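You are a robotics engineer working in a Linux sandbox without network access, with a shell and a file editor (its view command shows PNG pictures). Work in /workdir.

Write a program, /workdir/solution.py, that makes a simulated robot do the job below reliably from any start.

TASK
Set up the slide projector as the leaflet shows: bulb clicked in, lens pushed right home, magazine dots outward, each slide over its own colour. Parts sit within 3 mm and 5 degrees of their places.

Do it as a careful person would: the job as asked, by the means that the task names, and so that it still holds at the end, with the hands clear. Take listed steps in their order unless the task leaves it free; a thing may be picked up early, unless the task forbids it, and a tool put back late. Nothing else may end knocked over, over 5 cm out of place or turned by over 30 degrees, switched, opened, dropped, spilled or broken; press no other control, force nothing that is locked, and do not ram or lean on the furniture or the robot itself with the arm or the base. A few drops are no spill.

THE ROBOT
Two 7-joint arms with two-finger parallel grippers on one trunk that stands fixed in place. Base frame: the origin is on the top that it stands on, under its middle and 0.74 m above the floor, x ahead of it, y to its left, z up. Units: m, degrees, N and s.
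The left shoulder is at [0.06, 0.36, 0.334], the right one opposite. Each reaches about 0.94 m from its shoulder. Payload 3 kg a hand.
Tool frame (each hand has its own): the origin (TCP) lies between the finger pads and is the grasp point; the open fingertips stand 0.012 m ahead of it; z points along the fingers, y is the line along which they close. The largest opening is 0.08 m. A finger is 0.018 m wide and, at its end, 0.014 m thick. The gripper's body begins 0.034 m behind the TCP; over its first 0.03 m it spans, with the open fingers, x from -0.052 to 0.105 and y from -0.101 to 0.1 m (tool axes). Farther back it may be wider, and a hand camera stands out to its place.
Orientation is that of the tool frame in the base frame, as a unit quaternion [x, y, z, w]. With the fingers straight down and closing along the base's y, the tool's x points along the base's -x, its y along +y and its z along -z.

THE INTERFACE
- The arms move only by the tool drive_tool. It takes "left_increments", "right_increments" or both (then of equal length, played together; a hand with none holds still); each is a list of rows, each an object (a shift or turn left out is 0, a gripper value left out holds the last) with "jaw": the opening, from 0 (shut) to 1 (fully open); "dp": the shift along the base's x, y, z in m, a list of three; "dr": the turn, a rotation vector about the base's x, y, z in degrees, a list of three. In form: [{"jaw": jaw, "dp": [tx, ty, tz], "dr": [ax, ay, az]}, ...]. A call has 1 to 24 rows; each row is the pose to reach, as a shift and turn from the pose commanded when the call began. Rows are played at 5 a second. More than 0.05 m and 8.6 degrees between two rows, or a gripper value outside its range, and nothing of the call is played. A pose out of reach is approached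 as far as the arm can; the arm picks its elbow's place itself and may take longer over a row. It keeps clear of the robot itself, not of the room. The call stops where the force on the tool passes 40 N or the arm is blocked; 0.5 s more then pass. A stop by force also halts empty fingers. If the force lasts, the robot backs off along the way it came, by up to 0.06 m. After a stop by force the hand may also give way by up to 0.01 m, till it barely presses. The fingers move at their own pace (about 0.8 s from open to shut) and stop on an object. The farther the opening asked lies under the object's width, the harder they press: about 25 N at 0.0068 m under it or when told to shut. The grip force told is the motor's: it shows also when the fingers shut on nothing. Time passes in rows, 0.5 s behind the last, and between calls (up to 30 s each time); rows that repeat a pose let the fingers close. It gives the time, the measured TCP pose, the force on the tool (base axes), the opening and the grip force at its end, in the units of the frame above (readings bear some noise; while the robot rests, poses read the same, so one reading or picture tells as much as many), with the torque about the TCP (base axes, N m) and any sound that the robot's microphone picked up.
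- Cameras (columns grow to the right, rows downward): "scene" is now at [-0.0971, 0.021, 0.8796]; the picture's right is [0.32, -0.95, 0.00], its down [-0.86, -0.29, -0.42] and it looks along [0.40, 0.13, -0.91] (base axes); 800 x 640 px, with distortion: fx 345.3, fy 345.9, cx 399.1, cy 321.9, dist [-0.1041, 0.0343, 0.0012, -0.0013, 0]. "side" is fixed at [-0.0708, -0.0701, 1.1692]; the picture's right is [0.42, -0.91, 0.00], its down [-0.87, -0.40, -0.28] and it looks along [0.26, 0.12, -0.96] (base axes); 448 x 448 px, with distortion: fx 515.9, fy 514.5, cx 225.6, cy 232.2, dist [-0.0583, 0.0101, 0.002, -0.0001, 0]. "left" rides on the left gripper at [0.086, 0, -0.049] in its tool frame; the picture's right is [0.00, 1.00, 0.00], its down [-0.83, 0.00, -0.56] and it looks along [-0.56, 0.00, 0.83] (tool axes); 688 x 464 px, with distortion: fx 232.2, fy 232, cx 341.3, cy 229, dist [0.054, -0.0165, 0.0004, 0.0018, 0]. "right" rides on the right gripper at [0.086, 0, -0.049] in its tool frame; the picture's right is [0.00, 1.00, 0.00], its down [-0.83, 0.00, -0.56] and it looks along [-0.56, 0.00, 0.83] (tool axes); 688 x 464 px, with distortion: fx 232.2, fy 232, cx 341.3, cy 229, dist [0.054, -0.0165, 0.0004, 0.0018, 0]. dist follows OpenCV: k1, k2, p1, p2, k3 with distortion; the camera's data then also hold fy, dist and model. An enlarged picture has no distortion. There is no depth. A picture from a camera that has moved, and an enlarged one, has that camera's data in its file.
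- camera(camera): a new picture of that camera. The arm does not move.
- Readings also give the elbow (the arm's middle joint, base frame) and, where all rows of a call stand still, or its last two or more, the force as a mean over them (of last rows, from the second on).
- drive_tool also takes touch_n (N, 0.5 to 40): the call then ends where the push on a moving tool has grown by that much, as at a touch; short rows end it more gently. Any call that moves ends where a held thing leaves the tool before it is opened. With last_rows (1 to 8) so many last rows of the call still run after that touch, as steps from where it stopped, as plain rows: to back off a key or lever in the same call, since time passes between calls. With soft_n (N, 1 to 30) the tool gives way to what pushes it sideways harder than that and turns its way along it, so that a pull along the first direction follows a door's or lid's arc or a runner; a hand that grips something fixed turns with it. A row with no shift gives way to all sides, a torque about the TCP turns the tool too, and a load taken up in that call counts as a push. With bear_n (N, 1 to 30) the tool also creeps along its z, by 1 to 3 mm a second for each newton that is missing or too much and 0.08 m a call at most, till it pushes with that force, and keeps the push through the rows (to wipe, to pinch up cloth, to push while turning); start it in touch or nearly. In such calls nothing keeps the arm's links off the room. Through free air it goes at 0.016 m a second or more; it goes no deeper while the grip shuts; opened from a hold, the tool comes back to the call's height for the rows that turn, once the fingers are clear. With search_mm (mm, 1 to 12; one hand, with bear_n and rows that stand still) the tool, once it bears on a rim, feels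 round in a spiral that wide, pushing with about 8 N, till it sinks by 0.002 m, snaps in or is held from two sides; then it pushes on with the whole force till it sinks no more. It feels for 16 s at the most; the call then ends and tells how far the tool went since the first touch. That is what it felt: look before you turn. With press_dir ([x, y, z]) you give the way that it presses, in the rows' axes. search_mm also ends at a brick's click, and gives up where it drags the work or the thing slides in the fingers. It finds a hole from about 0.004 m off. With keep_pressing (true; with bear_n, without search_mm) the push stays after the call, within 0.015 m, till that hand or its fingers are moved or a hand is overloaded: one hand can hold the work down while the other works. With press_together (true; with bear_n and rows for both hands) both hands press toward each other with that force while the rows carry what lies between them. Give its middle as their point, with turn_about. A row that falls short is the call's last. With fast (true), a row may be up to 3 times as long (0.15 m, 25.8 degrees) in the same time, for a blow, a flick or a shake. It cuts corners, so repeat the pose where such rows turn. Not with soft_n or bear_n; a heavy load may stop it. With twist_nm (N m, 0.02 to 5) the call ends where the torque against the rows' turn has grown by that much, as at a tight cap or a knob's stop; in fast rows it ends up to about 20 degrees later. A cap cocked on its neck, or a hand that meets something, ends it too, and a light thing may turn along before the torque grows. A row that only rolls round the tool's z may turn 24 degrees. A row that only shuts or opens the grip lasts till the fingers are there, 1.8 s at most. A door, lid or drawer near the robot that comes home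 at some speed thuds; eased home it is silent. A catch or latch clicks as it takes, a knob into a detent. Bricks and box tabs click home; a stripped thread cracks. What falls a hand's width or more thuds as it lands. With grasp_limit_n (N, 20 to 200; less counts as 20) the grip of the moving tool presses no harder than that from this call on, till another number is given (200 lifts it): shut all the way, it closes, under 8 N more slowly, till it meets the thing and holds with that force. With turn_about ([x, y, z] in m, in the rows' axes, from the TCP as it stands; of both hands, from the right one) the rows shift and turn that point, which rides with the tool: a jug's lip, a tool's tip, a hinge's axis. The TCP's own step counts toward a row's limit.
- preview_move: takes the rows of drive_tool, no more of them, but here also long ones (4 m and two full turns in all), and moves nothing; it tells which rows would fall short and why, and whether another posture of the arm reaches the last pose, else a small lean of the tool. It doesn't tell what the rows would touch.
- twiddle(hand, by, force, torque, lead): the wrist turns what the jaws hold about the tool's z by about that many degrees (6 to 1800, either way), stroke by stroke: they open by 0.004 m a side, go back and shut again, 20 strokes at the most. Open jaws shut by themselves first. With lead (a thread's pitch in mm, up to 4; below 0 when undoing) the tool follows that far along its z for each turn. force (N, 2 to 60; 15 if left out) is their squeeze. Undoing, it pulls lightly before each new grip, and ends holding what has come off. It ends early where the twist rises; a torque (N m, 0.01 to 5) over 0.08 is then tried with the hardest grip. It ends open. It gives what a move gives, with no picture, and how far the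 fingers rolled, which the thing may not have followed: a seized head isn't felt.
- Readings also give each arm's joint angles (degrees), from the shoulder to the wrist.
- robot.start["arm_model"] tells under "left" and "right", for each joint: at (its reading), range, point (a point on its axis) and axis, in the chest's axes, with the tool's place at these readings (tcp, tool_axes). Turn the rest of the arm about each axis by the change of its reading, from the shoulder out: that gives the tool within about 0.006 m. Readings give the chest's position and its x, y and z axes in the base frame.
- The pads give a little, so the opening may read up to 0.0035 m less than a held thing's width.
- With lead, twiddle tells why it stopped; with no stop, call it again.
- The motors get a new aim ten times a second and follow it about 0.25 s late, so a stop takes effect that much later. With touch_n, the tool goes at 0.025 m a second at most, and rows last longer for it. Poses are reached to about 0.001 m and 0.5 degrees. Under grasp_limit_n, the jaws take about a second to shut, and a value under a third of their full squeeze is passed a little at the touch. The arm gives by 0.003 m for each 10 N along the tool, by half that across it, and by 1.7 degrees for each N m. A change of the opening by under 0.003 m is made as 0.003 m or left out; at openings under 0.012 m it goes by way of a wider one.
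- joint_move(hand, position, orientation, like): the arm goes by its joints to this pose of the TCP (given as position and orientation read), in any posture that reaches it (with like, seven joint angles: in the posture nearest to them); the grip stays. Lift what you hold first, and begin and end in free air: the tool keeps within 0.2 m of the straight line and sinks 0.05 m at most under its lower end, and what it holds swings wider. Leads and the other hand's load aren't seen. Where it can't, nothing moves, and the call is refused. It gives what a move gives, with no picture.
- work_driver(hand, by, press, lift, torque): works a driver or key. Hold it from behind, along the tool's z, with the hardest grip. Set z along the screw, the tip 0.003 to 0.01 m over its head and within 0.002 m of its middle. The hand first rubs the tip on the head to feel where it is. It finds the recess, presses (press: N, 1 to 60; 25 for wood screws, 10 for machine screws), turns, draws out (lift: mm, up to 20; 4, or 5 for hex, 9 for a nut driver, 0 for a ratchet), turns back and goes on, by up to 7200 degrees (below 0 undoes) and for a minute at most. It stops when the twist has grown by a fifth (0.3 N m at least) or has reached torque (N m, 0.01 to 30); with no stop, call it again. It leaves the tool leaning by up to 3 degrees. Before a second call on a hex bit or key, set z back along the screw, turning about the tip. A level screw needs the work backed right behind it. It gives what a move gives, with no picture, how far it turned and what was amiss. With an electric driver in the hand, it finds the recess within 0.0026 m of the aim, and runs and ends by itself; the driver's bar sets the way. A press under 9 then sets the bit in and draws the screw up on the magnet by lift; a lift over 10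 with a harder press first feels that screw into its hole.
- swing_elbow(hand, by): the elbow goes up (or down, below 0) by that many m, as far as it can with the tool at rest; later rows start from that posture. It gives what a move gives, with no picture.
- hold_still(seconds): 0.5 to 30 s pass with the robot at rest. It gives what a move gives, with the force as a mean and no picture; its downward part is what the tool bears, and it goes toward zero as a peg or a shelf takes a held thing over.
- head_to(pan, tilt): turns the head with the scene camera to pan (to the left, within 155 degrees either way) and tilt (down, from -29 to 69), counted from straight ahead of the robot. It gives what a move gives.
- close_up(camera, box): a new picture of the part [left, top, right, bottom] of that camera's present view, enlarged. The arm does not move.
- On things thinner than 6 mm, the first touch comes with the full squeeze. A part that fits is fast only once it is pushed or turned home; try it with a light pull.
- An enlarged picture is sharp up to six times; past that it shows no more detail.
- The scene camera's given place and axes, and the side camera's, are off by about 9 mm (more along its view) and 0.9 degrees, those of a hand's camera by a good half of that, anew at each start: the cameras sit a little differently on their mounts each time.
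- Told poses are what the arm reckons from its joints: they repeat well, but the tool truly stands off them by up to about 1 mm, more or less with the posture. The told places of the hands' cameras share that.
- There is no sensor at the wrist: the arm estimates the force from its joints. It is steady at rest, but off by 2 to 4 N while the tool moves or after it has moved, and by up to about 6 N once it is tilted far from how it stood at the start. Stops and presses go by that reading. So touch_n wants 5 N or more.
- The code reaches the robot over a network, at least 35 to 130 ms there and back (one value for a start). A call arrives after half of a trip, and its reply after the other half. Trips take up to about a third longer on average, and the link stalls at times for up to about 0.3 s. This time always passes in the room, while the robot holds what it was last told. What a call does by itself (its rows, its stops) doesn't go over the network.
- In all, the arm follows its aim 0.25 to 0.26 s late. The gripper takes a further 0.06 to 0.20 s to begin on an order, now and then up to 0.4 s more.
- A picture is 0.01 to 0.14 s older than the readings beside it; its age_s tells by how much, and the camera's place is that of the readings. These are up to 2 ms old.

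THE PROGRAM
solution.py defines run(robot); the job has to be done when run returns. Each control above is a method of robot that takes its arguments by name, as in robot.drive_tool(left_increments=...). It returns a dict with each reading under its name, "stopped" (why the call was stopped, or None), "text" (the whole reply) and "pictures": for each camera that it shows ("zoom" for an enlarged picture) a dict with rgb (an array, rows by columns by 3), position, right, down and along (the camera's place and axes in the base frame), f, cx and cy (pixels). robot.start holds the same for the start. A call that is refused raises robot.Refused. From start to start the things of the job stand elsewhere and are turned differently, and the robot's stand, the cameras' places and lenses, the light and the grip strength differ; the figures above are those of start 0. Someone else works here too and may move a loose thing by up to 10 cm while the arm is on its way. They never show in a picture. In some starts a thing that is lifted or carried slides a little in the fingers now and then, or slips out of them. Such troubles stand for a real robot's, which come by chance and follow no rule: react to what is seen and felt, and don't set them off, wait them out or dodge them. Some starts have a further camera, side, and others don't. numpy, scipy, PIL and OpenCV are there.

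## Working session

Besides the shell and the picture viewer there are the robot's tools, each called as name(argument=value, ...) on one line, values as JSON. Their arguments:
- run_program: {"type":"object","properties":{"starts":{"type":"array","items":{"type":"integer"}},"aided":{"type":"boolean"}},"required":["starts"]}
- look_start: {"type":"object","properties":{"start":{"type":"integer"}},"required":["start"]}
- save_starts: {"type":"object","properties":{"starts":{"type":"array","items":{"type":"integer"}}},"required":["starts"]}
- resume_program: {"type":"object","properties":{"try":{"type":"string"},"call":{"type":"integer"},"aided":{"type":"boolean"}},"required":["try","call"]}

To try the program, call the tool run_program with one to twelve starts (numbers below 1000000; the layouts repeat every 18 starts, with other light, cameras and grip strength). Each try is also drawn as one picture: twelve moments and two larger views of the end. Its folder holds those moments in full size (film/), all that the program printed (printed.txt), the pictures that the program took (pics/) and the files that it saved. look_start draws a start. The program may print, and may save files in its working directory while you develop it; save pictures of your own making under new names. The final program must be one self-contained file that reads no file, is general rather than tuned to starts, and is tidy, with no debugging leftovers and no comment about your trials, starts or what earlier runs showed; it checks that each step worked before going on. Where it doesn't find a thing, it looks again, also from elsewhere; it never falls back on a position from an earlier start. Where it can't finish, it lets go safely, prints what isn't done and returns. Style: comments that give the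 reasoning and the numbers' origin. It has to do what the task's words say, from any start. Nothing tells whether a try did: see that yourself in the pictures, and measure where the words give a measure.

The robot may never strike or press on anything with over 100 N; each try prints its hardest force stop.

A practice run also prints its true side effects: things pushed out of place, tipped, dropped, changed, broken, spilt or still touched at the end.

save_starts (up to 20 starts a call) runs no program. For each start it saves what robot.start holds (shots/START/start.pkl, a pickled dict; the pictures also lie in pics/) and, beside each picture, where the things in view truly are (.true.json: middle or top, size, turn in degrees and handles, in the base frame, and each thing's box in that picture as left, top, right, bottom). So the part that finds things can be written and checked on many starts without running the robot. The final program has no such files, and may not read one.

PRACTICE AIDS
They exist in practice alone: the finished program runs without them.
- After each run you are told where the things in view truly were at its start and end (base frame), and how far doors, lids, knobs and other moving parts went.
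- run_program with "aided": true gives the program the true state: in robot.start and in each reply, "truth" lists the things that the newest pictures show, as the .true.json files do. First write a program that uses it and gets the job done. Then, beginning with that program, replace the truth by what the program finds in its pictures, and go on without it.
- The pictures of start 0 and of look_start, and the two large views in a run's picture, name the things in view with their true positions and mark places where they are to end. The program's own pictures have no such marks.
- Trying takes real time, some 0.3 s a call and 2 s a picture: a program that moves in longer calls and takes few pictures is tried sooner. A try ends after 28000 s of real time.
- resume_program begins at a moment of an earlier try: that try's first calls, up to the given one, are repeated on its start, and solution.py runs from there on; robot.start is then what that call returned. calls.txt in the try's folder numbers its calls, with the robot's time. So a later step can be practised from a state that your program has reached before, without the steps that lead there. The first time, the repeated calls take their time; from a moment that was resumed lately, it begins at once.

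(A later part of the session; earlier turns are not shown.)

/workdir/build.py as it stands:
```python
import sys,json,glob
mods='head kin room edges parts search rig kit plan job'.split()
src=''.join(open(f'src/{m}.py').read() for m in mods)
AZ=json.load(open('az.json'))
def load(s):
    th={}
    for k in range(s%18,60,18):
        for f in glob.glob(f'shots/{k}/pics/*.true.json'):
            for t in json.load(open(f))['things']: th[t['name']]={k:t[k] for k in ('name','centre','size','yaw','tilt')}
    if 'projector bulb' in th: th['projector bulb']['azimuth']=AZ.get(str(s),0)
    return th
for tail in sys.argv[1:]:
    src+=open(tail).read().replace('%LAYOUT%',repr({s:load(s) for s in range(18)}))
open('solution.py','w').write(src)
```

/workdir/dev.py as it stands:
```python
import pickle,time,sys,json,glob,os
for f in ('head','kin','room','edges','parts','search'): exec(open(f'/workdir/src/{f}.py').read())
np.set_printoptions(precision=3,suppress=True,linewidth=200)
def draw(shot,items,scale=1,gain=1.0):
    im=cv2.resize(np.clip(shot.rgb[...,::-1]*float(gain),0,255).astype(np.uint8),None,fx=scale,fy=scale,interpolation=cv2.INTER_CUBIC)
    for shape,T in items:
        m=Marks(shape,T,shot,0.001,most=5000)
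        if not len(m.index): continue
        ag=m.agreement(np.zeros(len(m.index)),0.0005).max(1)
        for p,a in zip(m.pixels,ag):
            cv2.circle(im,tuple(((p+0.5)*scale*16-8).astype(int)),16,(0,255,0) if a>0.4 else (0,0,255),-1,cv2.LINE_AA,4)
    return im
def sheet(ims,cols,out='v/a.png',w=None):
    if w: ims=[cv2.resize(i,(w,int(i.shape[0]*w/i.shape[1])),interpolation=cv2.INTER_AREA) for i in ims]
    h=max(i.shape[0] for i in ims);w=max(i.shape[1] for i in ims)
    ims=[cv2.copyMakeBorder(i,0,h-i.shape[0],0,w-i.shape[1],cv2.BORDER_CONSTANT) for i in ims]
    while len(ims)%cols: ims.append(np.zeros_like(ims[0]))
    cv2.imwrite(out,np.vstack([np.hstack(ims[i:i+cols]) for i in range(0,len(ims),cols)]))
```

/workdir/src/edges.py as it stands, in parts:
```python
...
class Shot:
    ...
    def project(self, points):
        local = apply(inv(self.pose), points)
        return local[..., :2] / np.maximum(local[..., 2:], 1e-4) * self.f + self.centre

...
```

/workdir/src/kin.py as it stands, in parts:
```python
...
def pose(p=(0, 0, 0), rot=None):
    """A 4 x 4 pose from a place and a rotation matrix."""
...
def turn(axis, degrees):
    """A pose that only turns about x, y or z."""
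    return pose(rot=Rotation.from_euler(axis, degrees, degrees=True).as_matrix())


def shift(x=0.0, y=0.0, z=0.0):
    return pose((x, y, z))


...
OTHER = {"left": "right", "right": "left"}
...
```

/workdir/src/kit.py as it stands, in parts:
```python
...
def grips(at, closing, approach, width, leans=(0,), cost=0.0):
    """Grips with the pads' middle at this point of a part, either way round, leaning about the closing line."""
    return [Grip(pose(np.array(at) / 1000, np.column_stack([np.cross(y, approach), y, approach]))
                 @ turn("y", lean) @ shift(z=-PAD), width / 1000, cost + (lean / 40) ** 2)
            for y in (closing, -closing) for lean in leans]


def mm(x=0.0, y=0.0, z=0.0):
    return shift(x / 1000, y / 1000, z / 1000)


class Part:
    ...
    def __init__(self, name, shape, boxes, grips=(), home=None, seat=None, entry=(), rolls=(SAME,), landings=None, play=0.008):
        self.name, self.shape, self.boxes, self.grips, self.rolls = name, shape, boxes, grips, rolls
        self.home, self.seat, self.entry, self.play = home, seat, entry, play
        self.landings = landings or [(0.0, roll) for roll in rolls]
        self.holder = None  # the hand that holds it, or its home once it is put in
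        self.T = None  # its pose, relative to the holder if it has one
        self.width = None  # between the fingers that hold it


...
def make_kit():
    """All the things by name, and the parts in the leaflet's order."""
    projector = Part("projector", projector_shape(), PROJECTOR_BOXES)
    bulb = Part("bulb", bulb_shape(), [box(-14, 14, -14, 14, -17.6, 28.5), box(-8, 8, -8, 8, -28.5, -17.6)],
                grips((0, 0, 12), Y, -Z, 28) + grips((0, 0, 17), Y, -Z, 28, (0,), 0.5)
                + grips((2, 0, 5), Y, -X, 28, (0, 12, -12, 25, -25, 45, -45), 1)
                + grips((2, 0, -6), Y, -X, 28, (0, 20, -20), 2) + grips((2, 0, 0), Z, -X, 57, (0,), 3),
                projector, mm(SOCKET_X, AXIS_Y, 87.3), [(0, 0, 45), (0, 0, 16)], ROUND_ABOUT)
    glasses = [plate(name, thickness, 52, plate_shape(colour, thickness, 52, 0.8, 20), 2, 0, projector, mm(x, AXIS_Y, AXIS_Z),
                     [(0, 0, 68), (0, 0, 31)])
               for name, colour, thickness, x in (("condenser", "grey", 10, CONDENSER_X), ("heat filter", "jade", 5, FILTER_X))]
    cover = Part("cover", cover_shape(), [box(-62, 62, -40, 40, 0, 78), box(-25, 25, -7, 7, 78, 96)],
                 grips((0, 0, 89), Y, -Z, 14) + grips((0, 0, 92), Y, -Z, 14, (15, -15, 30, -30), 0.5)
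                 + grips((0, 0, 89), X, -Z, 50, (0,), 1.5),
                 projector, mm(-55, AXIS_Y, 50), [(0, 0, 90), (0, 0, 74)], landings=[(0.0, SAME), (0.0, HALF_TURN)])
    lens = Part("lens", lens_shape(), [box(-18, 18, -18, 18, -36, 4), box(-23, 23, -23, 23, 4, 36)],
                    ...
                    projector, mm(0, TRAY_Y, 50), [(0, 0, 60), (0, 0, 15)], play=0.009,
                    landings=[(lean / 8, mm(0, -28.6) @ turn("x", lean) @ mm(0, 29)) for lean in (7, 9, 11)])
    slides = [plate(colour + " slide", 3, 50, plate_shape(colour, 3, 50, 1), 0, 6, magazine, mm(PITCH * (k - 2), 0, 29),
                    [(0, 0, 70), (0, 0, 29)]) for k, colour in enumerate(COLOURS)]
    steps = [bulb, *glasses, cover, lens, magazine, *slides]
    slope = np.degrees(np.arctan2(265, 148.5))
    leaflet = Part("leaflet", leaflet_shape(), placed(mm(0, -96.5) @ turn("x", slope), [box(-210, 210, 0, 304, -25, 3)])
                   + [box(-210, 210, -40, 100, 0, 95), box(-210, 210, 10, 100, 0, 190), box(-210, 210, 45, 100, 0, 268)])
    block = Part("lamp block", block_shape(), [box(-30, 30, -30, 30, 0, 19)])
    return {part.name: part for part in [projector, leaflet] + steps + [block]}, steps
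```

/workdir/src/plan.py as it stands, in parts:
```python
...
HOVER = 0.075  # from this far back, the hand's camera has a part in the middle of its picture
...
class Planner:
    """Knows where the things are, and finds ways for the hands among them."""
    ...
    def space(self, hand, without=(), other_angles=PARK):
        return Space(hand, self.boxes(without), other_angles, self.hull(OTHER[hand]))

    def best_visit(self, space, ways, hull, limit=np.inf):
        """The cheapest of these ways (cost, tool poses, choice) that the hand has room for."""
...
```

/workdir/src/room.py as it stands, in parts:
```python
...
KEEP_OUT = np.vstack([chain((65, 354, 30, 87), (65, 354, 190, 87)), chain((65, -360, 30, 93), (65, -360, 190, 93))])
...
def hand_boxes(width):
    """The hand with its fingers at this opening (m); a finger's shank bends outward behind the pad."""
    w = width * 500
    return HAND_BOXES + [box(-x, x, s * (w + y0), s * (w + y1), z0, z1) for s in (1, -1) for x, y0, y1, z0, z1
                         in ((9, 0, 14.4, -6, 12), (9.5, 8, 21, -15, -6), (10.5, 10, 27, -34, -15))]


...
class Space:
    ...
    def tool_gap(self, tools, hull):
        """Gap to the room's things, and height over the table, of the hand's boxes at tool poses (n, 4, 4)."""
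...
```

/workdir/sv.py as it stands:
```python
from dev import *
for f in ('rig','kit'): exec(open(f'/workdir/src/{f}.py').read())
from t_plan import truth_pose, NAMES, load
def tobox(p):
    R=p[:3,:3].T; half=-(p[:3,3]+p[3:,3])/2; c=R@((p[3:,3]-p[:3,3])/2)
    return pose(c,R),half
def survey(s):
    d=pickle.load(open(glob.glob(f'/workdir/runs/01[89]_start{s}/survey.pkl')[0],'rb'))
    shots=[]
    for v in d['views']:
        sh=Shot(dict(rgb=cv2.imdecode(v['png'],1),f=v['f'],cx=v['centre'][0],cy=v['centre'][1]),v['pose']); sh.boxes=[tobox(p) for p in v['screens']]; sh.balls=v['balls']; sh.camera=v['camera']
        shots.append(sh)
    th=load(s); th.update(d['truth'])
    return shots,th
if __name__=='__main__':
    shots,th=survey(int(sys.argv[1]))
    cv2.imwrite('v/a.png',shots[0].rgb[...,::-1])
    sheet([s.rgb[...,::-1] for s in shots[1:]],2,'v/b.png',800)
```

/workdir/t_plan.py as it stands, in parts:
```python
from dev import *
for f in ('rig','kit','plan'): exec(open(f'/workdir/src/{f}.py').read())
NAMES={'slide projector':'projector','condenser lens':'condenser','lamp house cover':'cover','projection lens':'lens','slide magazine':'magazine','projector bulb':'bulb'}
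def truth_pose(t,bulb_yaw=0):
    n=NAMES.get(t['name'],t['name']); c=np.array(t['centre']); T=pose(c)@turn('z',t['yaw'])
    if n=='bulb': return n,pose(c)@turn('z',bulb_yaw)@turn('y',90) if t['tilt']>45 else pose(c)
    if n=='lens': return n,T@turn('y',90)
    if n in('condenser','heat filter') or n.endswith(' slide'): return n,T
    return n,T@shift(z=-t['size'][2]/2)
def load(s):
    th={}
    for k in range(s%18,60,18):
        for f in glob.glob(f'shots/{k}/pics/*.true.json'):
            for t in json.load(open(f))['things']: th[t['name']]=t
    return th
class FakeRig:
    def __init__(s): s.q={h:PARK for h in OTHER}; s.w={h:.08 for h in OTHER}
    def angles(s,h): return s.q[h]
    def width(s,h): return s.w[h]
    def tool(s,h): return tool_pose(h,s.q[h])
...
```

```bash
cd /workdir && python3 - <<'E'
import sys; sys.path.insert(0,'/workdir')
import sv, json
AZ=json.load(open('az.json')); out={}
for s in range(18):
    th=sv.survey(s+36)[1]
    out[s]={n:{k:t[k] for k in ('name','centre','size','yaw','tilt')} for n,t in th.items()}
    out[s]['projector bulb']['azimuth']=AZ[str(s)]
    print(s,len(th),sorted(set(sv.survey(41)[1])-set(th)), th.get('lamp block',{}).get('centre'))
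json.dump(out,open('layouts.json','w'))
s=open('t_plan.py').read()
a=s.index('def load(s):'); b=s.index('class FakeRig')
s=s[:a]+"def load(s): return json.load(open('/workdir/layouts.json'))[str(s%18)]\n"+s[b:]
open('t_plan.py','w').write(s)
s=open('build.py').read()
a=s.index('AZ=json'); b=s.index('for tail')
s=s[:a]+"def load(s): return json.load(open('layouts.json'))[str(s)]\n"+s[b:]
open('build.py','w').write(s)
s=open('src/kit.py').read()
s=s.replace("        self.holder = None  # the hand","        self.racked = name in ('condenser','heat filter') or name.endswith(' slide')\n        self.holder = None  # the hand")
s=s.replace("""                + grips((2, 0, -6), Y, -X, 28, (0, 20, -20), 2) + grips((2, 0, 0), Z, -X, 57, (0,), 3),""",
"""                + grips((2, 0, -6), Y, -X, 28, (0, 20, -20), 2) + grips((2, 0, 0), Z, -X, 57, (0,), 3)
                + grips((4, 0, 12), Y, -X, 28, (52, -52), 3) + grips((4, 0, -4), Y, -X, 28, (52, -52), 3),""")
open('src/kit.py','w').write(s)
E
N=1 OMP_NUM_THREADS=1 python3 t_plan.py 0 1 2 3 4 5 6 7 8 9 10 11 12 13 14 15 16 17 | grep -v ==
```

```text
0 17 [] [0.21, 0.495, 0.01]
1 17 [] [0.26, 0.345, 0.01]
2 17 [] [0.26, 0.545, 0.01]
3 17 [] [0.271, 0.46, 0.01]
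4 17 [] [0.21, 0.395, 0.01]
5 17 [] [0.26, 0.345, 0.01]
6 17 [] [0.26, 0.145, 0.01]
7 16 ['lamp block'] None
8 17 [] [0.26, 0.545, 0.01]
9 17 [] [0.26, 0.345, 0.01]
10 17 [] [0.26, 0.495, 0.01]
11 17 [] [0.209, 0.559, 0.01]
12 17 [] [0.26, 0.345, 0.01]
13 17 [] [0.26, 0.245, 0.01]
14 17 [] [0.21, 0.395, 0.01]
15 17 [] [0.26, 0.445, 0.01]
16 17 [] [0.21, 0.495, 0.01]
17 17 [] [0.26, 0.345, 0.01]
  bulb         left  g25 w57 pick 1.0 tot 18.3 (2.0s) -> g28 c 14.6 give 4.6 take 2.4 (0.7s) seat 2.9
  bulb         NO PICK 0.2s
  bulb         left  g28 w28 pick 3.5 tot 10.7 (0.4s) seat 2.5
  bulb         left  g24 w57 pick 8.7 tot 23.9 (1.1s) -> g27 c 13.8 give 4.7 take 1.9 (2.1s) seat 1.5
  bulb         left  g9 w28 pick 0.9 tot 14.1 (5.0s) -> g2 c 13.5 give 6.8 take 3.3 (2.3s) seat 3.9
  bulb         right g14 w28 pick 6.1 tot 11.4 (1.6s) seat 3.9
  bulb         right g8 w28 pick 3.1 tot 6.0 (1.1s) seat 1.5
  bulb         left  g28 w28 pick 2.4 tot 11.4 (0.6s) seat 4.3
  bulb         left  g8 w28 pick 8.9 tot 13.9 (1.1s) seat 3.6
  bulb         NO PICK 0.3s
  bulb         left  g14 w28 pick 0.8 tot 4.6 (1.5s) seat 2.5
  bulb         left  g13 w28 pick 11.3 tot 21.4 (1.5s) -> g3 c 7.3 give 3.4 take 1.7 (1.3s) seat 1.2
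  bulb         right g24 w57 pick 2.6 tot 15.4 (0.7s) -> g8 c 12.6 give 6.3 take 3.7 (1.9s) seat 2.3
  bulb         NO PICK 0.3s
  bulb         NO PICK 0.2s
  bulb         NO PICK 0.3s
  bulb         NO PICK 0.2s
  bulb         right g24 w57 pick 4.0 tot 17.0 (1.3s) -> g8 c 12.9 give 6.3 take 3.7 (2.5s) seat 2.7
```

```bash
cd /workdir && cat > t22.py <<'E'
from t_plan import *
for s in map(int,sys.argv[1:]):
    P=Planner(FakeRig()); th=load(s)
    for t in th.values():
        n,T=truth_pose(t,t.get('azimuth',0))
        if n in P.kit: P.kit[n].T=T
    p=P.kit['bulb']; T=p.T
    # roll so that +x is up
    T=max((T@r for r in p.rolls),key=lambda A:A[2,0])
    ways=[]
    for a in (-20,-10,-2,6,14):
        for lean in range(-60,61,10):
            for roll in (-20,-10,0,10,20):
                for up in (2,5):
                    for i,g in enumerate(grips((up,0,a),Y,-X,28,(lean,))): ways.append((('across',a,lean,roll,up,i),T@turn('z',roll)@g.T,0.035))
    for off in (-5,0,5):
        for roll in range(-60,61,10):
            for up in (2,5):
                for lean in (-10,0,10):
                    for i,g in enumerate(grips((up,off,0),Z,-X,57,(0,))): ways.append((('end',off,roll,up,lean,i),T@turn('z',roll)@turn('y',lean)@g.T,0.064))
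    print('==',s,T[:3,3],T[:3,2])
    for hand in OTHER:
        sp=P.space(hand,[p]); res=[]; nclear=0
        for key,tool,w in ways:
            gap,low=sp.tool_gap(tool[None],hand_boxes(w))
            if gap[0]>0.001 and low[0]>0.0005:
                nclear+=1
                v=P.best_visit(sp,[(0,[tool@shift(z=-HOVER),tool],key)],hand_boxes(w))
                if v.poses: res.append((round(v.cost,1),key,round(gap[0]*1000,1),round(low[0]*1000,1)))
        print(hand,'clear',nclear,'ok',len(res))
        for r in sorted(res)[:4]: print('    ',r)
E
(OMP_NUM_THREADS=1 python3 t22.py 1 9 13 > o1.txt &  OMP_NUM_THREADS=1 python3 t22.py 14 15 16 >o2.txt; wait); cat o1.txt o2.txt
```

```text
== 1 [0.176 0.28  0.014] [-0.974  0.225  0.   ]
left clear 0 ok 0
right clear 0 ok 0
== 9 [0.139 0.213 0.014] [-0.966  0.259  0.   ]
left clear 20 ok 7
     (np.float64(7.4), ('end', -5, -40, 5, 0, 1), np.float64(1.7), np.float64(1.9))
     (np.float64(7.7), ('end', 0, -40, 5, 0, 1), np.float64(2.2), np.float64(5.2))
     (np.float64(9.6), ('end', 5, -50, 5, 0, 1), np.float64(1.9), np.float64(8.4))
     (np.float64(12.1), ('across', -20, 0, -10, 2, 0), np.float64(6.9), np.float64(1.6))
right clear 20 ok 16
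     (np.float64(2.5), ('across', -20, 0, -10, 5, 0), np.float64(9.8), np.float64(4.5))
     (np.float64(2.8), ('across', -20, 0, -10, 5, 1), np.float64(8.2), np.float64(4.5))
     (np.float64(3.0), ('across', -20, 0, -10, 2, 0), np.float64(6.9), np.float64(1.6))
     (np.float64(3.2), ('across', -20, 0, 0, 5, 1), np.float64(4.3), np.float64(10.0))
== 13 [0.062 0.238 0.014] [0.988 0.156 0.   ]
left clear 0 ok 0
right clear 0 ok 0
== 14 [0.079 0.241 0.014] [-0.035  0.999  0.   ]
left clear 14 ok 0
right clear 14 ok 12
     (np.float64(6.0), ('across', -20, -20, 0, 2, 1), np.float64(1.9), np.float64(4.5))
     (np.float64(6.1), ('across', -20, -20, 0, 5, 1), np.float64(1.5), np.float64(7.5))
     (np.float64(6.1), ('across', -20, -20, 10, 5, 1), np.float64(1.2), np.float64(2.0))
     (np.float64(7.4), ('across', -20, -30, -10, 5, 1), np.float64(12.3), np.float64(1.3))
== 15 [0.144 0.446 0.014] [-0.766  0.643  0.   ]
left clear 5 ok 2
     (np.float64(6.3), ('end', 0, 50, 5, 0, 0), np.float64(1.2), np.float64(4.5))
     (np.float64(6.4), ('end', 0, 50, 2, 0, 0), np.float64(1.2), np.float64(2.6))
right clear 5 ok 0
== 16 [0.059 0.484 0.014] [-0.999 -0.035  0.   ]
left clear 18 ok 9
     (np.float64(3.3), ('end', 5, 50, 5, 0, 0), np.float64(15.8), np.float64(0.7))
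     (np.float64(3.5), ('end', 0, 50, 5, 0, 0), np.float64(12.5), np.float64(4.5))
     (np.float64(3.7), ('end', 0, 50, 2, 0, 0), np.float64(10.2), np.float64(2.6))
     (np.float64(4.0), ('end', -5, 50, 5, -10, 0), np.float64(9.3), np.float64(3.2))
right clear 18 ok 0
```

```bash
cd /workdir && cat > t23.py <<'E'
from sv import *
ims=[]
for s in map(int,sys.argv[1:]):
    shots,th=survey(s+36); sh=shots[0]
    c=sh.project(np.array(th['projector bulb']['centre'])).astype(int)
    x=np.clip(c[0]-230,0,1140); y=np.clip(c[1]-250,0,600)
    ims.append(sh.rgb[y:y+400,x:x+460,::-1].copy()); cv2.putText(ims[-1],str(s),(5,20),0,0.7,(0,255,255),2)
sheet(ims,3)
E
python3 t23.py 1 9 13 14 6 17; python3 - <<'E'
import json
L=json.load(open('/workdir/layouts.json'))
for s in ('1','13'):
    for n in ('slide projector','glass rack','lamp block','projector bulb','lamp house cover','condenser lens','heat filter'): print(s,n,L[s][n]['centre'],L[s][n]['yaw'])
E
```

```text
1 slide projector [0.288, 0.007, 0.059] -74.0
1 glass rack [0.255, 0.222, 0.01] -93.0
1 lamp block [0.26, 0.345, 0.01] -90.0
1 projector bulb [0.176, 0.28, 0.014] 34.0
1 lamp house cover [0.367, 0.328, 0.048] -89.0
1 condenser lens [0.256, 0.244, 0.03] -93.0
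1 heat filter [0.254, 0.2, 0.03] -93.0
13 slide projector [0.258, -0.123, 0.059] 89.0
13 glass rack [0.239, 0.095, 0.01] -109.0
13 lamp block [0.26, 0.245, 0.01] -90.0
13 projector bulb [0.062, 0.238, 0.014] 115.0
13 lamp house cover [0.4, 0.178, 0.048] -105.0
13 condenser lens [0.246, 0.115, 0.03] -109.0
13 heat filter [0.232, 0.074, 0.03] -109.0
```

View /workdir/v/a.png

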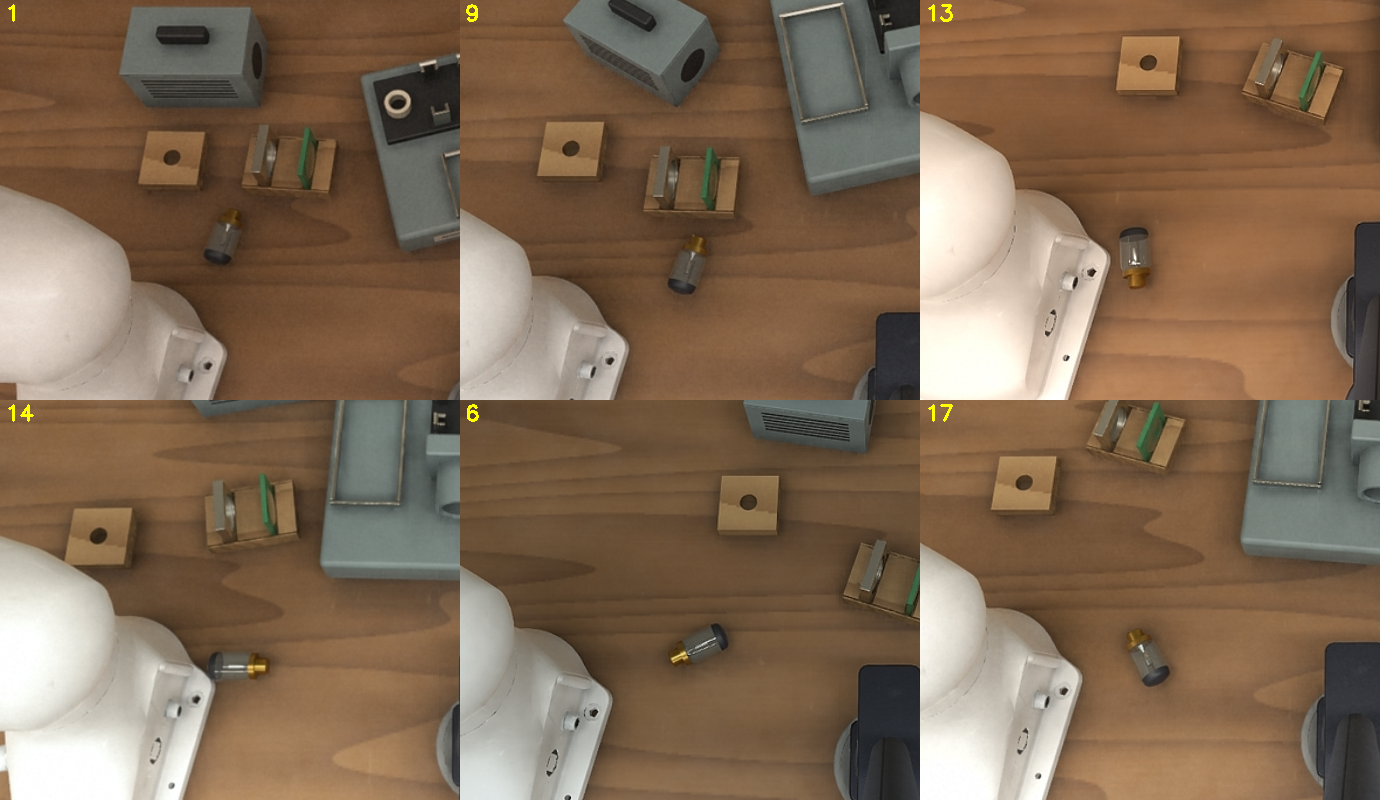

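```bash
cd /workdir && cat > t22.py <<'E'
from t_plan import *
KEEP_OUT[:,3]-=float(os.environ.get('SLACK',0))/1000
for s in map(int,sys.argv[1:]):
    P=Planner(FakeRig()); th=load(s)
    for t in th.values():
        n,T=truth_pose(t,t.get('azimuth',0))
        if n in P.kit: P.kit[n].T=T
    p=P.kit['bulb']; T=p.T
    T=max((T@r for r in p.rolls),key=lambda A:A[2,0])
    rng=np.random.default_rng(0)
    print('==',s,T[:3,3],T[:3,2])
    for kind in ('glass','base','end'):
        ways=[]
        for k in range(4000):
            a=rng.uniform(-8,16) if kind=='glass' else -18 if kind=='base' else 0
            lean,roll,skew=rng.uniform(-60,60),rng.uniform(-15,15),rng.uniform(-25,25)
            u,v=rng.uniform(-5,5),rng.uniform(0,6); flip=rng.integers(2)
            if kind=='end': roll*=0.5; skew*=0.4
            G=pose([0,0,a/1000],np.column_stack([np.cross(Z if kind=='end' else Y,-X),Z if kind=='end' else Y,-X]))
            tool=T@G@turn('z',skew+180*flip)@turn('x',roll)@turn('y',lean)@mm(-u,0,-v-3)
            ways.append((np.round([a,lean,roll,skew,u,v,flip]).astype(int).tolist(),tool))
        w={'glass':.042,'base':.038,'end':.068}[kind]
        for hand in OTHER:
            sp=P.space(hand,[p]); res=[]; t0=time.time()
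            gap,low=sp.tool_gap(np.array([t for _,t in ways]),hand_boxes(w))
            ok=np.nonzero((gap>0.001)&(low>0.001))[0]
            ok=ok[np.argsort(-gap[ok])][:80]
            for i in ok:
                key,tool=ways[i]
                v=P.best_visit(sp,[(0,[tool@shift(z=-HOVER),tool],key)],hand_boxes(w))
                if v.poses: res.append((round(float(v.cost),1),key,round(float(gap[i])*1000,1),round(float(low[i])*1000,1)))
            print(kind,hand,'clear',len(ok),'ok',len(res),sorted(res)[:2])
E
(OMP_NUM_THREADS=1 python3 t22.py 1 9 13 > o1.txt &  OMP_NUM_THREADS=1 python3 t22.py 14 15 2 >o2.txt; wait); cat o1.txt o2.txt; SLACK=4 python3 t22.py 13
```

```text
== 1 [0.176 0.28  0.014] [-0.974  0.225  0.   ]
glass left clear 0 ok 0 []
glass right clear 0 ok 0 []
base left clear 9 ok 4 [(13.4, [-18, -14, -12, -5, -2, 6, 1], 2.3, 1.3), (15.2, [-18, -2, -8, 20, -4, 5, 1], 1.5, 5.2)]
base right clear 9 ok 8 [(4.0, [-18, -18, 4, -9, 3, 2, 1], 1.8, 2.8), (4.1, [-18, -18, 0, -5, 4, 4, 1], 1.4, 7.7)]
end left clear 0 ok 0 []
end right clear 0 ok 0 []
== 9 [0.139 0.213 0.014] [-0.966  0.259  0.   ]
glass left clear 22 ok 12 [(11.5, [-8, 2, -12, 7, 5, 5, 0], 9.6, 2.2), (14.4, [-1, -8, 9, 13, -5, 5, 1], 5.0, 2.1)]
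glass right clear 22 ok 22 [(2.2, [-2, -13, 13, 12, 5, 6, 1], 7.8, 2.0), (2.7, [-4, -10, 9, 12, 4, 3, 1], 5.3, 1.7)]
base left clear 75 ok 47 [(11.7, [-18, 2, -12, -1, 4, 5, 0], 7.8, 2.4), (11.8, [-18, 4, 11, 3, -4, 4, 1], 10.0, 2.9)]
base right clear 75 ok 66 [(2.3, [-18, -4, 12, 9, 0, 5, 1], 8.2, 2.6), (2.3, [-18, 1, 11, -1, -1, 5, 1], 8.2, 3.2)]
end left clear 63 ok 11 [(8.9, [0, 42, 1, 4, 2, 4, 1], 1.5, 2.3), (9.0, [0, 41, 1, 6, 1, 4, 1], 1.7, 2.5)]
end right clear 63 ok 37 [(5.1, [0, -22, -4, 8, -4, 6, 0], 3.1, 2.7), (5.1, [0, -21, 2, 8, -5, 3, 0], 2.8, 1.3)]
== 13 [0.062 0.238 0.014] [0.988 0.156 0.   ]
glass left clear 0 ok 0 []
glass right clear 0 ok 0 []
base left clear 0 ok 0 []
base right clear 0 ok 0 []
end left clear 4 ok 0 []
end right clear 4 ok 0 []
== 14 [0.079 0.241 0.014] [-0.035  0.999  0.   ]
glass left clear 0 ok 0 []
glass right clear 0 ok 0 []
base left clear 42 ok 7 [(6.3, [-18, 47, 2, -10, -2, 3, 0], 3.1, 3.1), (6.4, [-18, 46, -9, -18, -4, 4, 0], 4.8, 1.6)]
base right clear 42 ok 35 [(3.6, [-18, -22, -5, -9, -4, 5, 1], 8.3, 2.7), (3.9, [-18, -30, -9, -19, 2, 5, 1], 8.2, 1.7)]
end left clear 0 ok 0 []
end right clear 0 ok 0 []
== 15 [0.144 0.446 0.014] [-0.766  0.643  0.   ]
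glass left clear 0 ok 0 []
glass right clear 0 ok 0 []
base left clear 0 ok 0 []
base right clear 0 ok 0 []
end left clear 17 ok 11 [(4.5, [0, 52, 2, -8, 3, 6, 0], 4.4, 1.3), (4.6, [0, 53, 0, -4, -3, 5, 0], 4.2, 5.5)]
end right clear 17 ok 0 []
== 2 [0.107 0.464 0.014] [0.07  0.998 0.   ]
glass left clear 26 ok 18 [(3.4, [15, 55, 0, 11, -3, 3, 1], 6.5, 2.0), (3.6, [6, 53, 4, 3, -2, 6, 1], 8.1, 1.5)]
glass right clear 26 ok 0 []
base left clear 0 ok 0 []
base right clear 0 ok 0 []
end left clear 0 ok 0 []
end right clear 0 ok 0 []
== 13 [0.062 0.238 0.014] [0.988 0.156 0.   ]
glass left clear 0 ok 0 []
glass right clear 0 ok 0 []
base left clear 0 ok 0 []
base right clear 0 ok 0 []
end left clear 13 ok 4 [(6.8, [0, 52, 2, -8, 3, 6, 0], 3.7, 1.3), (7.6, [0, 52, -2, -7, -5, 6, 0], 3.1, 6.4)]
end right clear 13 ok 6 [(7.7, [0, -31, -4, 2, 1, 6, 1], 1.2, 1.9), (8.1, [0, -30, -1, 9, -1, 3, 1], 1.2, 1.2)]
```

```bash
cd /workdir && (THR=7 OMP_NUM_THREADS=1 python3 t_plan.py 0 1 2 3 4 5 6 7 8 > o1.txt &  THR=7 OMP_NUM_THREADS=1 python3 t_plan.py 9 10 11 12 13 14 15 16 17 >o2.txt; wait); cat o1.txt o2.txt | grep -v bulb | sed 's/missing.*proj/proj/'
```

```text
== 0 proj yaw -6.0
  condenser    NO PICK 0.2s
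  heat filter  NO PICK 0.2s
  cover        NO PICK 0.5s
  magazine     right g1 w58 pick 3.4 tot 7.3 (0.9s) seat 3.8
  red slide    left  g1 w3 pick 5.6 tot 11.6 (1.5s) seat 5.8
  white slide  right g8 w3 pick 3.3 tot 21.6 (1.7s) -> g21 c 21.4 give 6.9 take 5.6 (0.4s) -> g5 c 14.7 give 8.6 take 4.7 (0.2s) seat 3.7
  blue slide   right g5 w3 pick 14.3 tot 18.1 (1.7s) seat 3.8
  yellow slide left  g0 w3 pick 2.7 tot 12.3 (1.8s) seat 9.6
  green slide  left  g0 w3 pick 1.2 tot 9.0 (1.4s) seat 7.8
== 1 proj yaw -74.0
  magazine     right g3 w58 pick 9.6 tot 16.8 (0.7s) seat 7.3
  red slide    left  g6 w3 pick 4.4 tot 10.9 (1.1s) seat 6.3
  white slide  left  g5 w3 pick 4.2 tot 10.6 (0.9s) seat 6.5
  yellow slide left  g0 w3 pick 2.8 tot 7.5 (0.7s) seat 4.8
== 2 proj yaw -100.0
  condenser    left  g25 w10 pick 3.5 tot 10.1 (0.5s) seat 2.6
  heat filter  NO PICK 0.2s
  red slide    right g6 w3 pick 9.0 tot 13.6 (1.5s) seat 4.5
  white slide  right g5 w3 pick 4.0 tot 9.1 (1.0s) seat 5.1
  blue slide   right g5 w3 pick 12.4 tot 16.9 (1.8s) seat 4.4
  yellow slide right g0 w3 pick 4.4 tot 8.0 (1.2s) seat 3.6
  green slide  right g16 w50 pick 4.2 tot 12.9 (1.6s) seat 2.5
== 3 proj yaw -107.0
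  condenser    left  g25 w10 pick 8.9 tot 15.6 (0.3s) seat 2.7
  heat filter  right g13 w52 pick 3.0 tot 7.6 (0.4s) seat 4.1
  red slide    left  g6 w3 pick 4.2 tot 10.5 (1.9s) seat 6.1
  white slide  right g25 w3 pick 3.6 tot 23.5 (1.6s) -> g20 c 19.2 give 5.5 take 3.5 (0.4s) -> g5 c 14.8 give 8.8 take 4.1 (0.2s) seat 4.0
  blue slide   left  g10 w50 pick 1.2 tot 16.6 (0.7s) seat 9.4
  yellow slide left  g11 w50 pick 1.2 tot 11.1 (1.7s) seat 3.8
  green slide  left  g5 w3 pick 2.6 tot 10.1 (2.0s) seat 7.5
== 4 proj yaw 10.0
  condenser    right g0 w10 pick 2.3 tot 22.9 (0.8s) -> g38 c 22.8 give 3.0 take 2.1 (0.6s) -> g11 c 9.7 give 3.7 take 2.5 (0.5s) seat 2.5
  white slide  left  g11 w50 pick 1.4 tot 26.2 (0.7s) -> g20 c 23.0 give 7.8 take 5.2 (0.3s) -> g5 c 15.0 give 7.7 take 5.3 (0.5s) seat 4.6
== 5 proj yaw 4.0
  condenser    right g27 w10 pick 2.3 tot 10.2 (0.7s) seat 3.8
  heat filter  right g0 w5 pick 2.7 tot 10.6 (0.7s) seat 5.9
  white slide  left  g5 w3 pick 4.0 tot 8.8 (0.5s) seat 4.8
== 6 proj yaw -93.0
  heat filter  left  g0 w5 pick 3.4 tot 9.6 (0.7s) seat 4.1
  magazine     right g0 w58 pick 1.0 tot 16.0 (0.5s) seat 15.0
  red slide    right g26 w3 pick 2.7 tot 18.1 (1.5s) -> g36 c 12.0 give 3.4 take 2.7 (0.3s) seat 5.2
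  white slide  left  g5 w3 pick 5.9 tot 11.2 (0.5s) seat 5.3
  blue slide   right g11 w50 pick 3.5 tot 25.8 (1.9s) seat 16.2
  yellow slide right g25 w3 pick 3.2 tot 42.9 (1.6s) -> g20 c 39.0 give 5.5 take 3.5 (0.7s) -> g11 c 34.8 give 9.1 take 3.9 (0.4s) seat 17.6
  green slide  NO PICK 1.9s
== 7 proj yaw -25.0
  red slide    left  g8 w3 pick 4.1 tot 12.9 (0.7s) seat 8.2 FLIP
  white slide  left  g5 w3 pick 3.5 tot 12.1 (1.3s) seat 8.6
  blue slide   right g26 w3 pick 1.3 tot 21.2 (0.7s) -> g20 c 16.6 give 3.5 take 2.8 (0.5s) -> g5 c 14.6 give 8.8 take 4.1 (0.5s) seat 3.7
  yellow slide left  g0 w3 pick 2.5 tot 8.1 (1.0s) seat 5.6
== 8 proj yaw -8.0
  condenser    right g17 w52 pick 6.2 tot 9.3 (0.6s) seat 3.0
  cover        left  g4 w14 pick 1.3 tot 7.2 (0.8s) seat 4.9
  red slide    right g6 w3 pick 3.6 tot 7.5 (1.9s) seat 3.8
  white slide  right g5 w3 pick 3.8 tot 7.6 (1.1s) seat 3.8
  blue slide   left  g0 w3 pick 1.1 tot 10.2 (1.7s) seat 9.1
  yellow slide right g5 w3 pick 4.5 tot 8.5 (1.7s) seat 4.0
== 9 proj yaw -167.0
  red slide    left  g0 w3 pick 4.2 tot 11.4 (0.8s) seat 7.1 FLIP
  white slide  left  g0 w3 pick 4.1 tot 14.0 (0.7s) seat 9.9 FLIP
  blue slide   left  g0 w3 pick 2.1 tot 9.9 (0.6s) seat 7.8
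  yellow slide left  g0 w3 pick 4.3 tot 12.4 (0.6s) seat 8.1
  green slide  left  g0 w3 pick 4.2 tot 12.8 (0.7s) seat 8.6
== 10 proj yaw -100.0
  condenser    right g23 w10 pick 3.4 tot 11.0 (0.5s) seat 3.5
  heat filter  right g4 w5 pick 3.2 tot 23.9 (0.8s) -> g21 c 21.8 give 6.8 take 5.6 (0.5s) -> g17 c 11.9 give 7.0 take 4.2 (0.9s) seat 2.7
  red slide    right g6 w3 pick 5.5 tot 9.7 (1.7s) seat 4.0
  white slide  right g5 w3 pick 3.9 tot 8.0 (1.6s) seat 4.0
  blue slide   right g0 w3 pick 12.9 tot 16.4 (1.6s) seat 3.5
  yellow slide right g0 w3 pick 4.9 tot 8.4 (1.6s) seat 3.5
  green slide  right g0 w3 pick 7.5 tot 10.9 (2.3s) seat 3.5
== 11 proj yaw -101.0
  condenser    left  g27 w10 pick 6.0 tot 13.2 (0.4s) seat 3.0
  heat filter  left  g25 w5 pick 1.8 tot 26.2 (1.1s) -> g20 c 22.1 give 6.1 take 3.0 (1.0s) -> g11 c 15.8 give 8.5 take 5.5 (1.1s) seat 4.3
  red slide    right g6 w3 pick 3.4 tot 7.7 (1.7s) seat 4.1
  white slide  right g5 w3 pick 3.4 tot 7.6 (1.4s) seat 4.2
  blue slide   right g0 w3 pick 8.9 tot 12.5 (2.0s) seat 3.5
  yellow slide right g0 w3 pick 4.2 tot 7.7 (1.7s) seat 3.5
== 12 proj yaw -179.0
  lens         NO PICK 0.2s
  white slide  left  g5 w3 pick 4.1 tot 10.8 (1.8s) seat 6.7
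  blue slide   right g26 w3 pick 1.1 tot 22.0 (0.8s) -> g20 c 17.6 give 3.5 take 2.8 (0.6s) -> g0 c 15.7 give 8.6 take 4.7 (0.6s) seat 4.7
  yellow slide left  g5 w3 pick 4.5 tot 11.2 (1.3s) seat 6.7
  green slide  left  g5 w3 pick 3.0 tot 10.7 (1.1s) seat 7.7
== 13 proj yaw 89.0
  condenser    left  g11 w52 pick 3.6 tot 7.2 (1.4s) seat 3.4
  red slide    right g25 w3 pick 2.6 tot 11.8 (1.5s) seat 7.2 FLIP
  white slide  left  g4 w3 pick 5.2 tot 24.6 (1.4s) -> g20 c 23.0 give 8.3 take 3.4 (0.3s) -> g5 c 15.3 give 7.7 take 5.3 (0.2s) seat 4.9
  blue slide   right g5 w3 pick 8.4 tot 14.5 (1.4s) seat 6.1
  yellow slide left  g0 w3 pick 3.1 tot 8.3 (1.1s) seat 5.2
  green slide  left  g0 w3 pick 2.1 tot 7.2 (0.9s) seat 5.1
== 14 proj yaw 178.0
  lens         right g7 w46 pick 3.9 tot 9.6 (0.8s) seat 5.7
  red slide    NO PICK 0.2s
  white slide  left  g5 w3 pick 4.1 tot 9.7 (1.5s) seat 5.7
  blue slide   NO PICK 0.2s
  yellow slide left  g5 w3 pick 4.7 tot 14.1 (1.9s) seat 9.4
  green slide  left  g12 w50 pick 1.3 tot 14.0 (0.6s) seat 6.5
== 15 proj yaw 100.0
  red slide    left  g5 w3 pick 4.5 tot 7.4 (1.6s) seat 2.9
  white slide  right g5 w3 pick 5.2 tot 8.7 (1.0s) seat 3.5
  blue slide   left  g5 w3 pick 2.7 tot 8.8 (1.5s) seat 6.2
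  yellow slide left  g5 w3 pick 4.0 tot 11.6 (1.4s) seat 7.6
  green slide  left  g0 w3 pick 2.7 tot 10.3 (1.6s) seat 7.6
== 16 proj yaw -88.0
  condenser    right g8 w10 pick 4.3 tot 25.4 (0.7s) -> g21 c 22.2 give 6.9 take 5.6 (0.5s) -> g17 c 13.1 give 7.0 take 4.2 (1.4s) seat 3.9
  heat filter  right g2 w5 pick 2.1 tot 23.2 (0.5s) -> g20 c 21.8 give 6.5 take 4.9 (0.6s) -> g16 c 12.7 give 7.0 take 4.2 (0.9s) seat 3.4
  magazine     right g1 w58 pick 6.0 tot 10.6 (1.0s) seat 4.5
  red slide    right g6 w3 pick 5.0 tot 9.1 (1.9s) seat 4.0
  white slide  right g15 w50 pick 1.3 tot 25.2 (0.8s) -> g20 c 21.6 give 7.6 take 4.2 (0.3s) -> g5 c 14.7 give 8.8 take 4.1 (0.3s) seat 3.9
  blue slide   right g0 w3 pick 12.4 tot 15.8 (2.1s) seat 3.5
  yellow slide right g0 w3 pick 3.6 tot 7.1 (1.4s) seat 3.5
== 17 proj yaw 175.0
  red slide    right g26 w3 pick 3.3 tot 14.0 (0.7s) seat 8.6 FLIP
  white slide  left  g5 w3 pick 4.0 tot 8.0 (1.4s) seat 4.0
  blue slide   right g26 w3 pick 1.6 tot 22.4 (0.5s) -> g20 c 17.5 give 3.5 take 2.8 (0.4s) -> g0 c 15.6 give 8.6 take 4.7 (0.5s) seat 4.6
  yellow slide left  g5 w3 pick 4.2 tot 9.9 (1.1s) seat 5.7
  green slide  left  g12 w50 pick 1.2 tot 12.4 (0.6s) seat 5.0
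```

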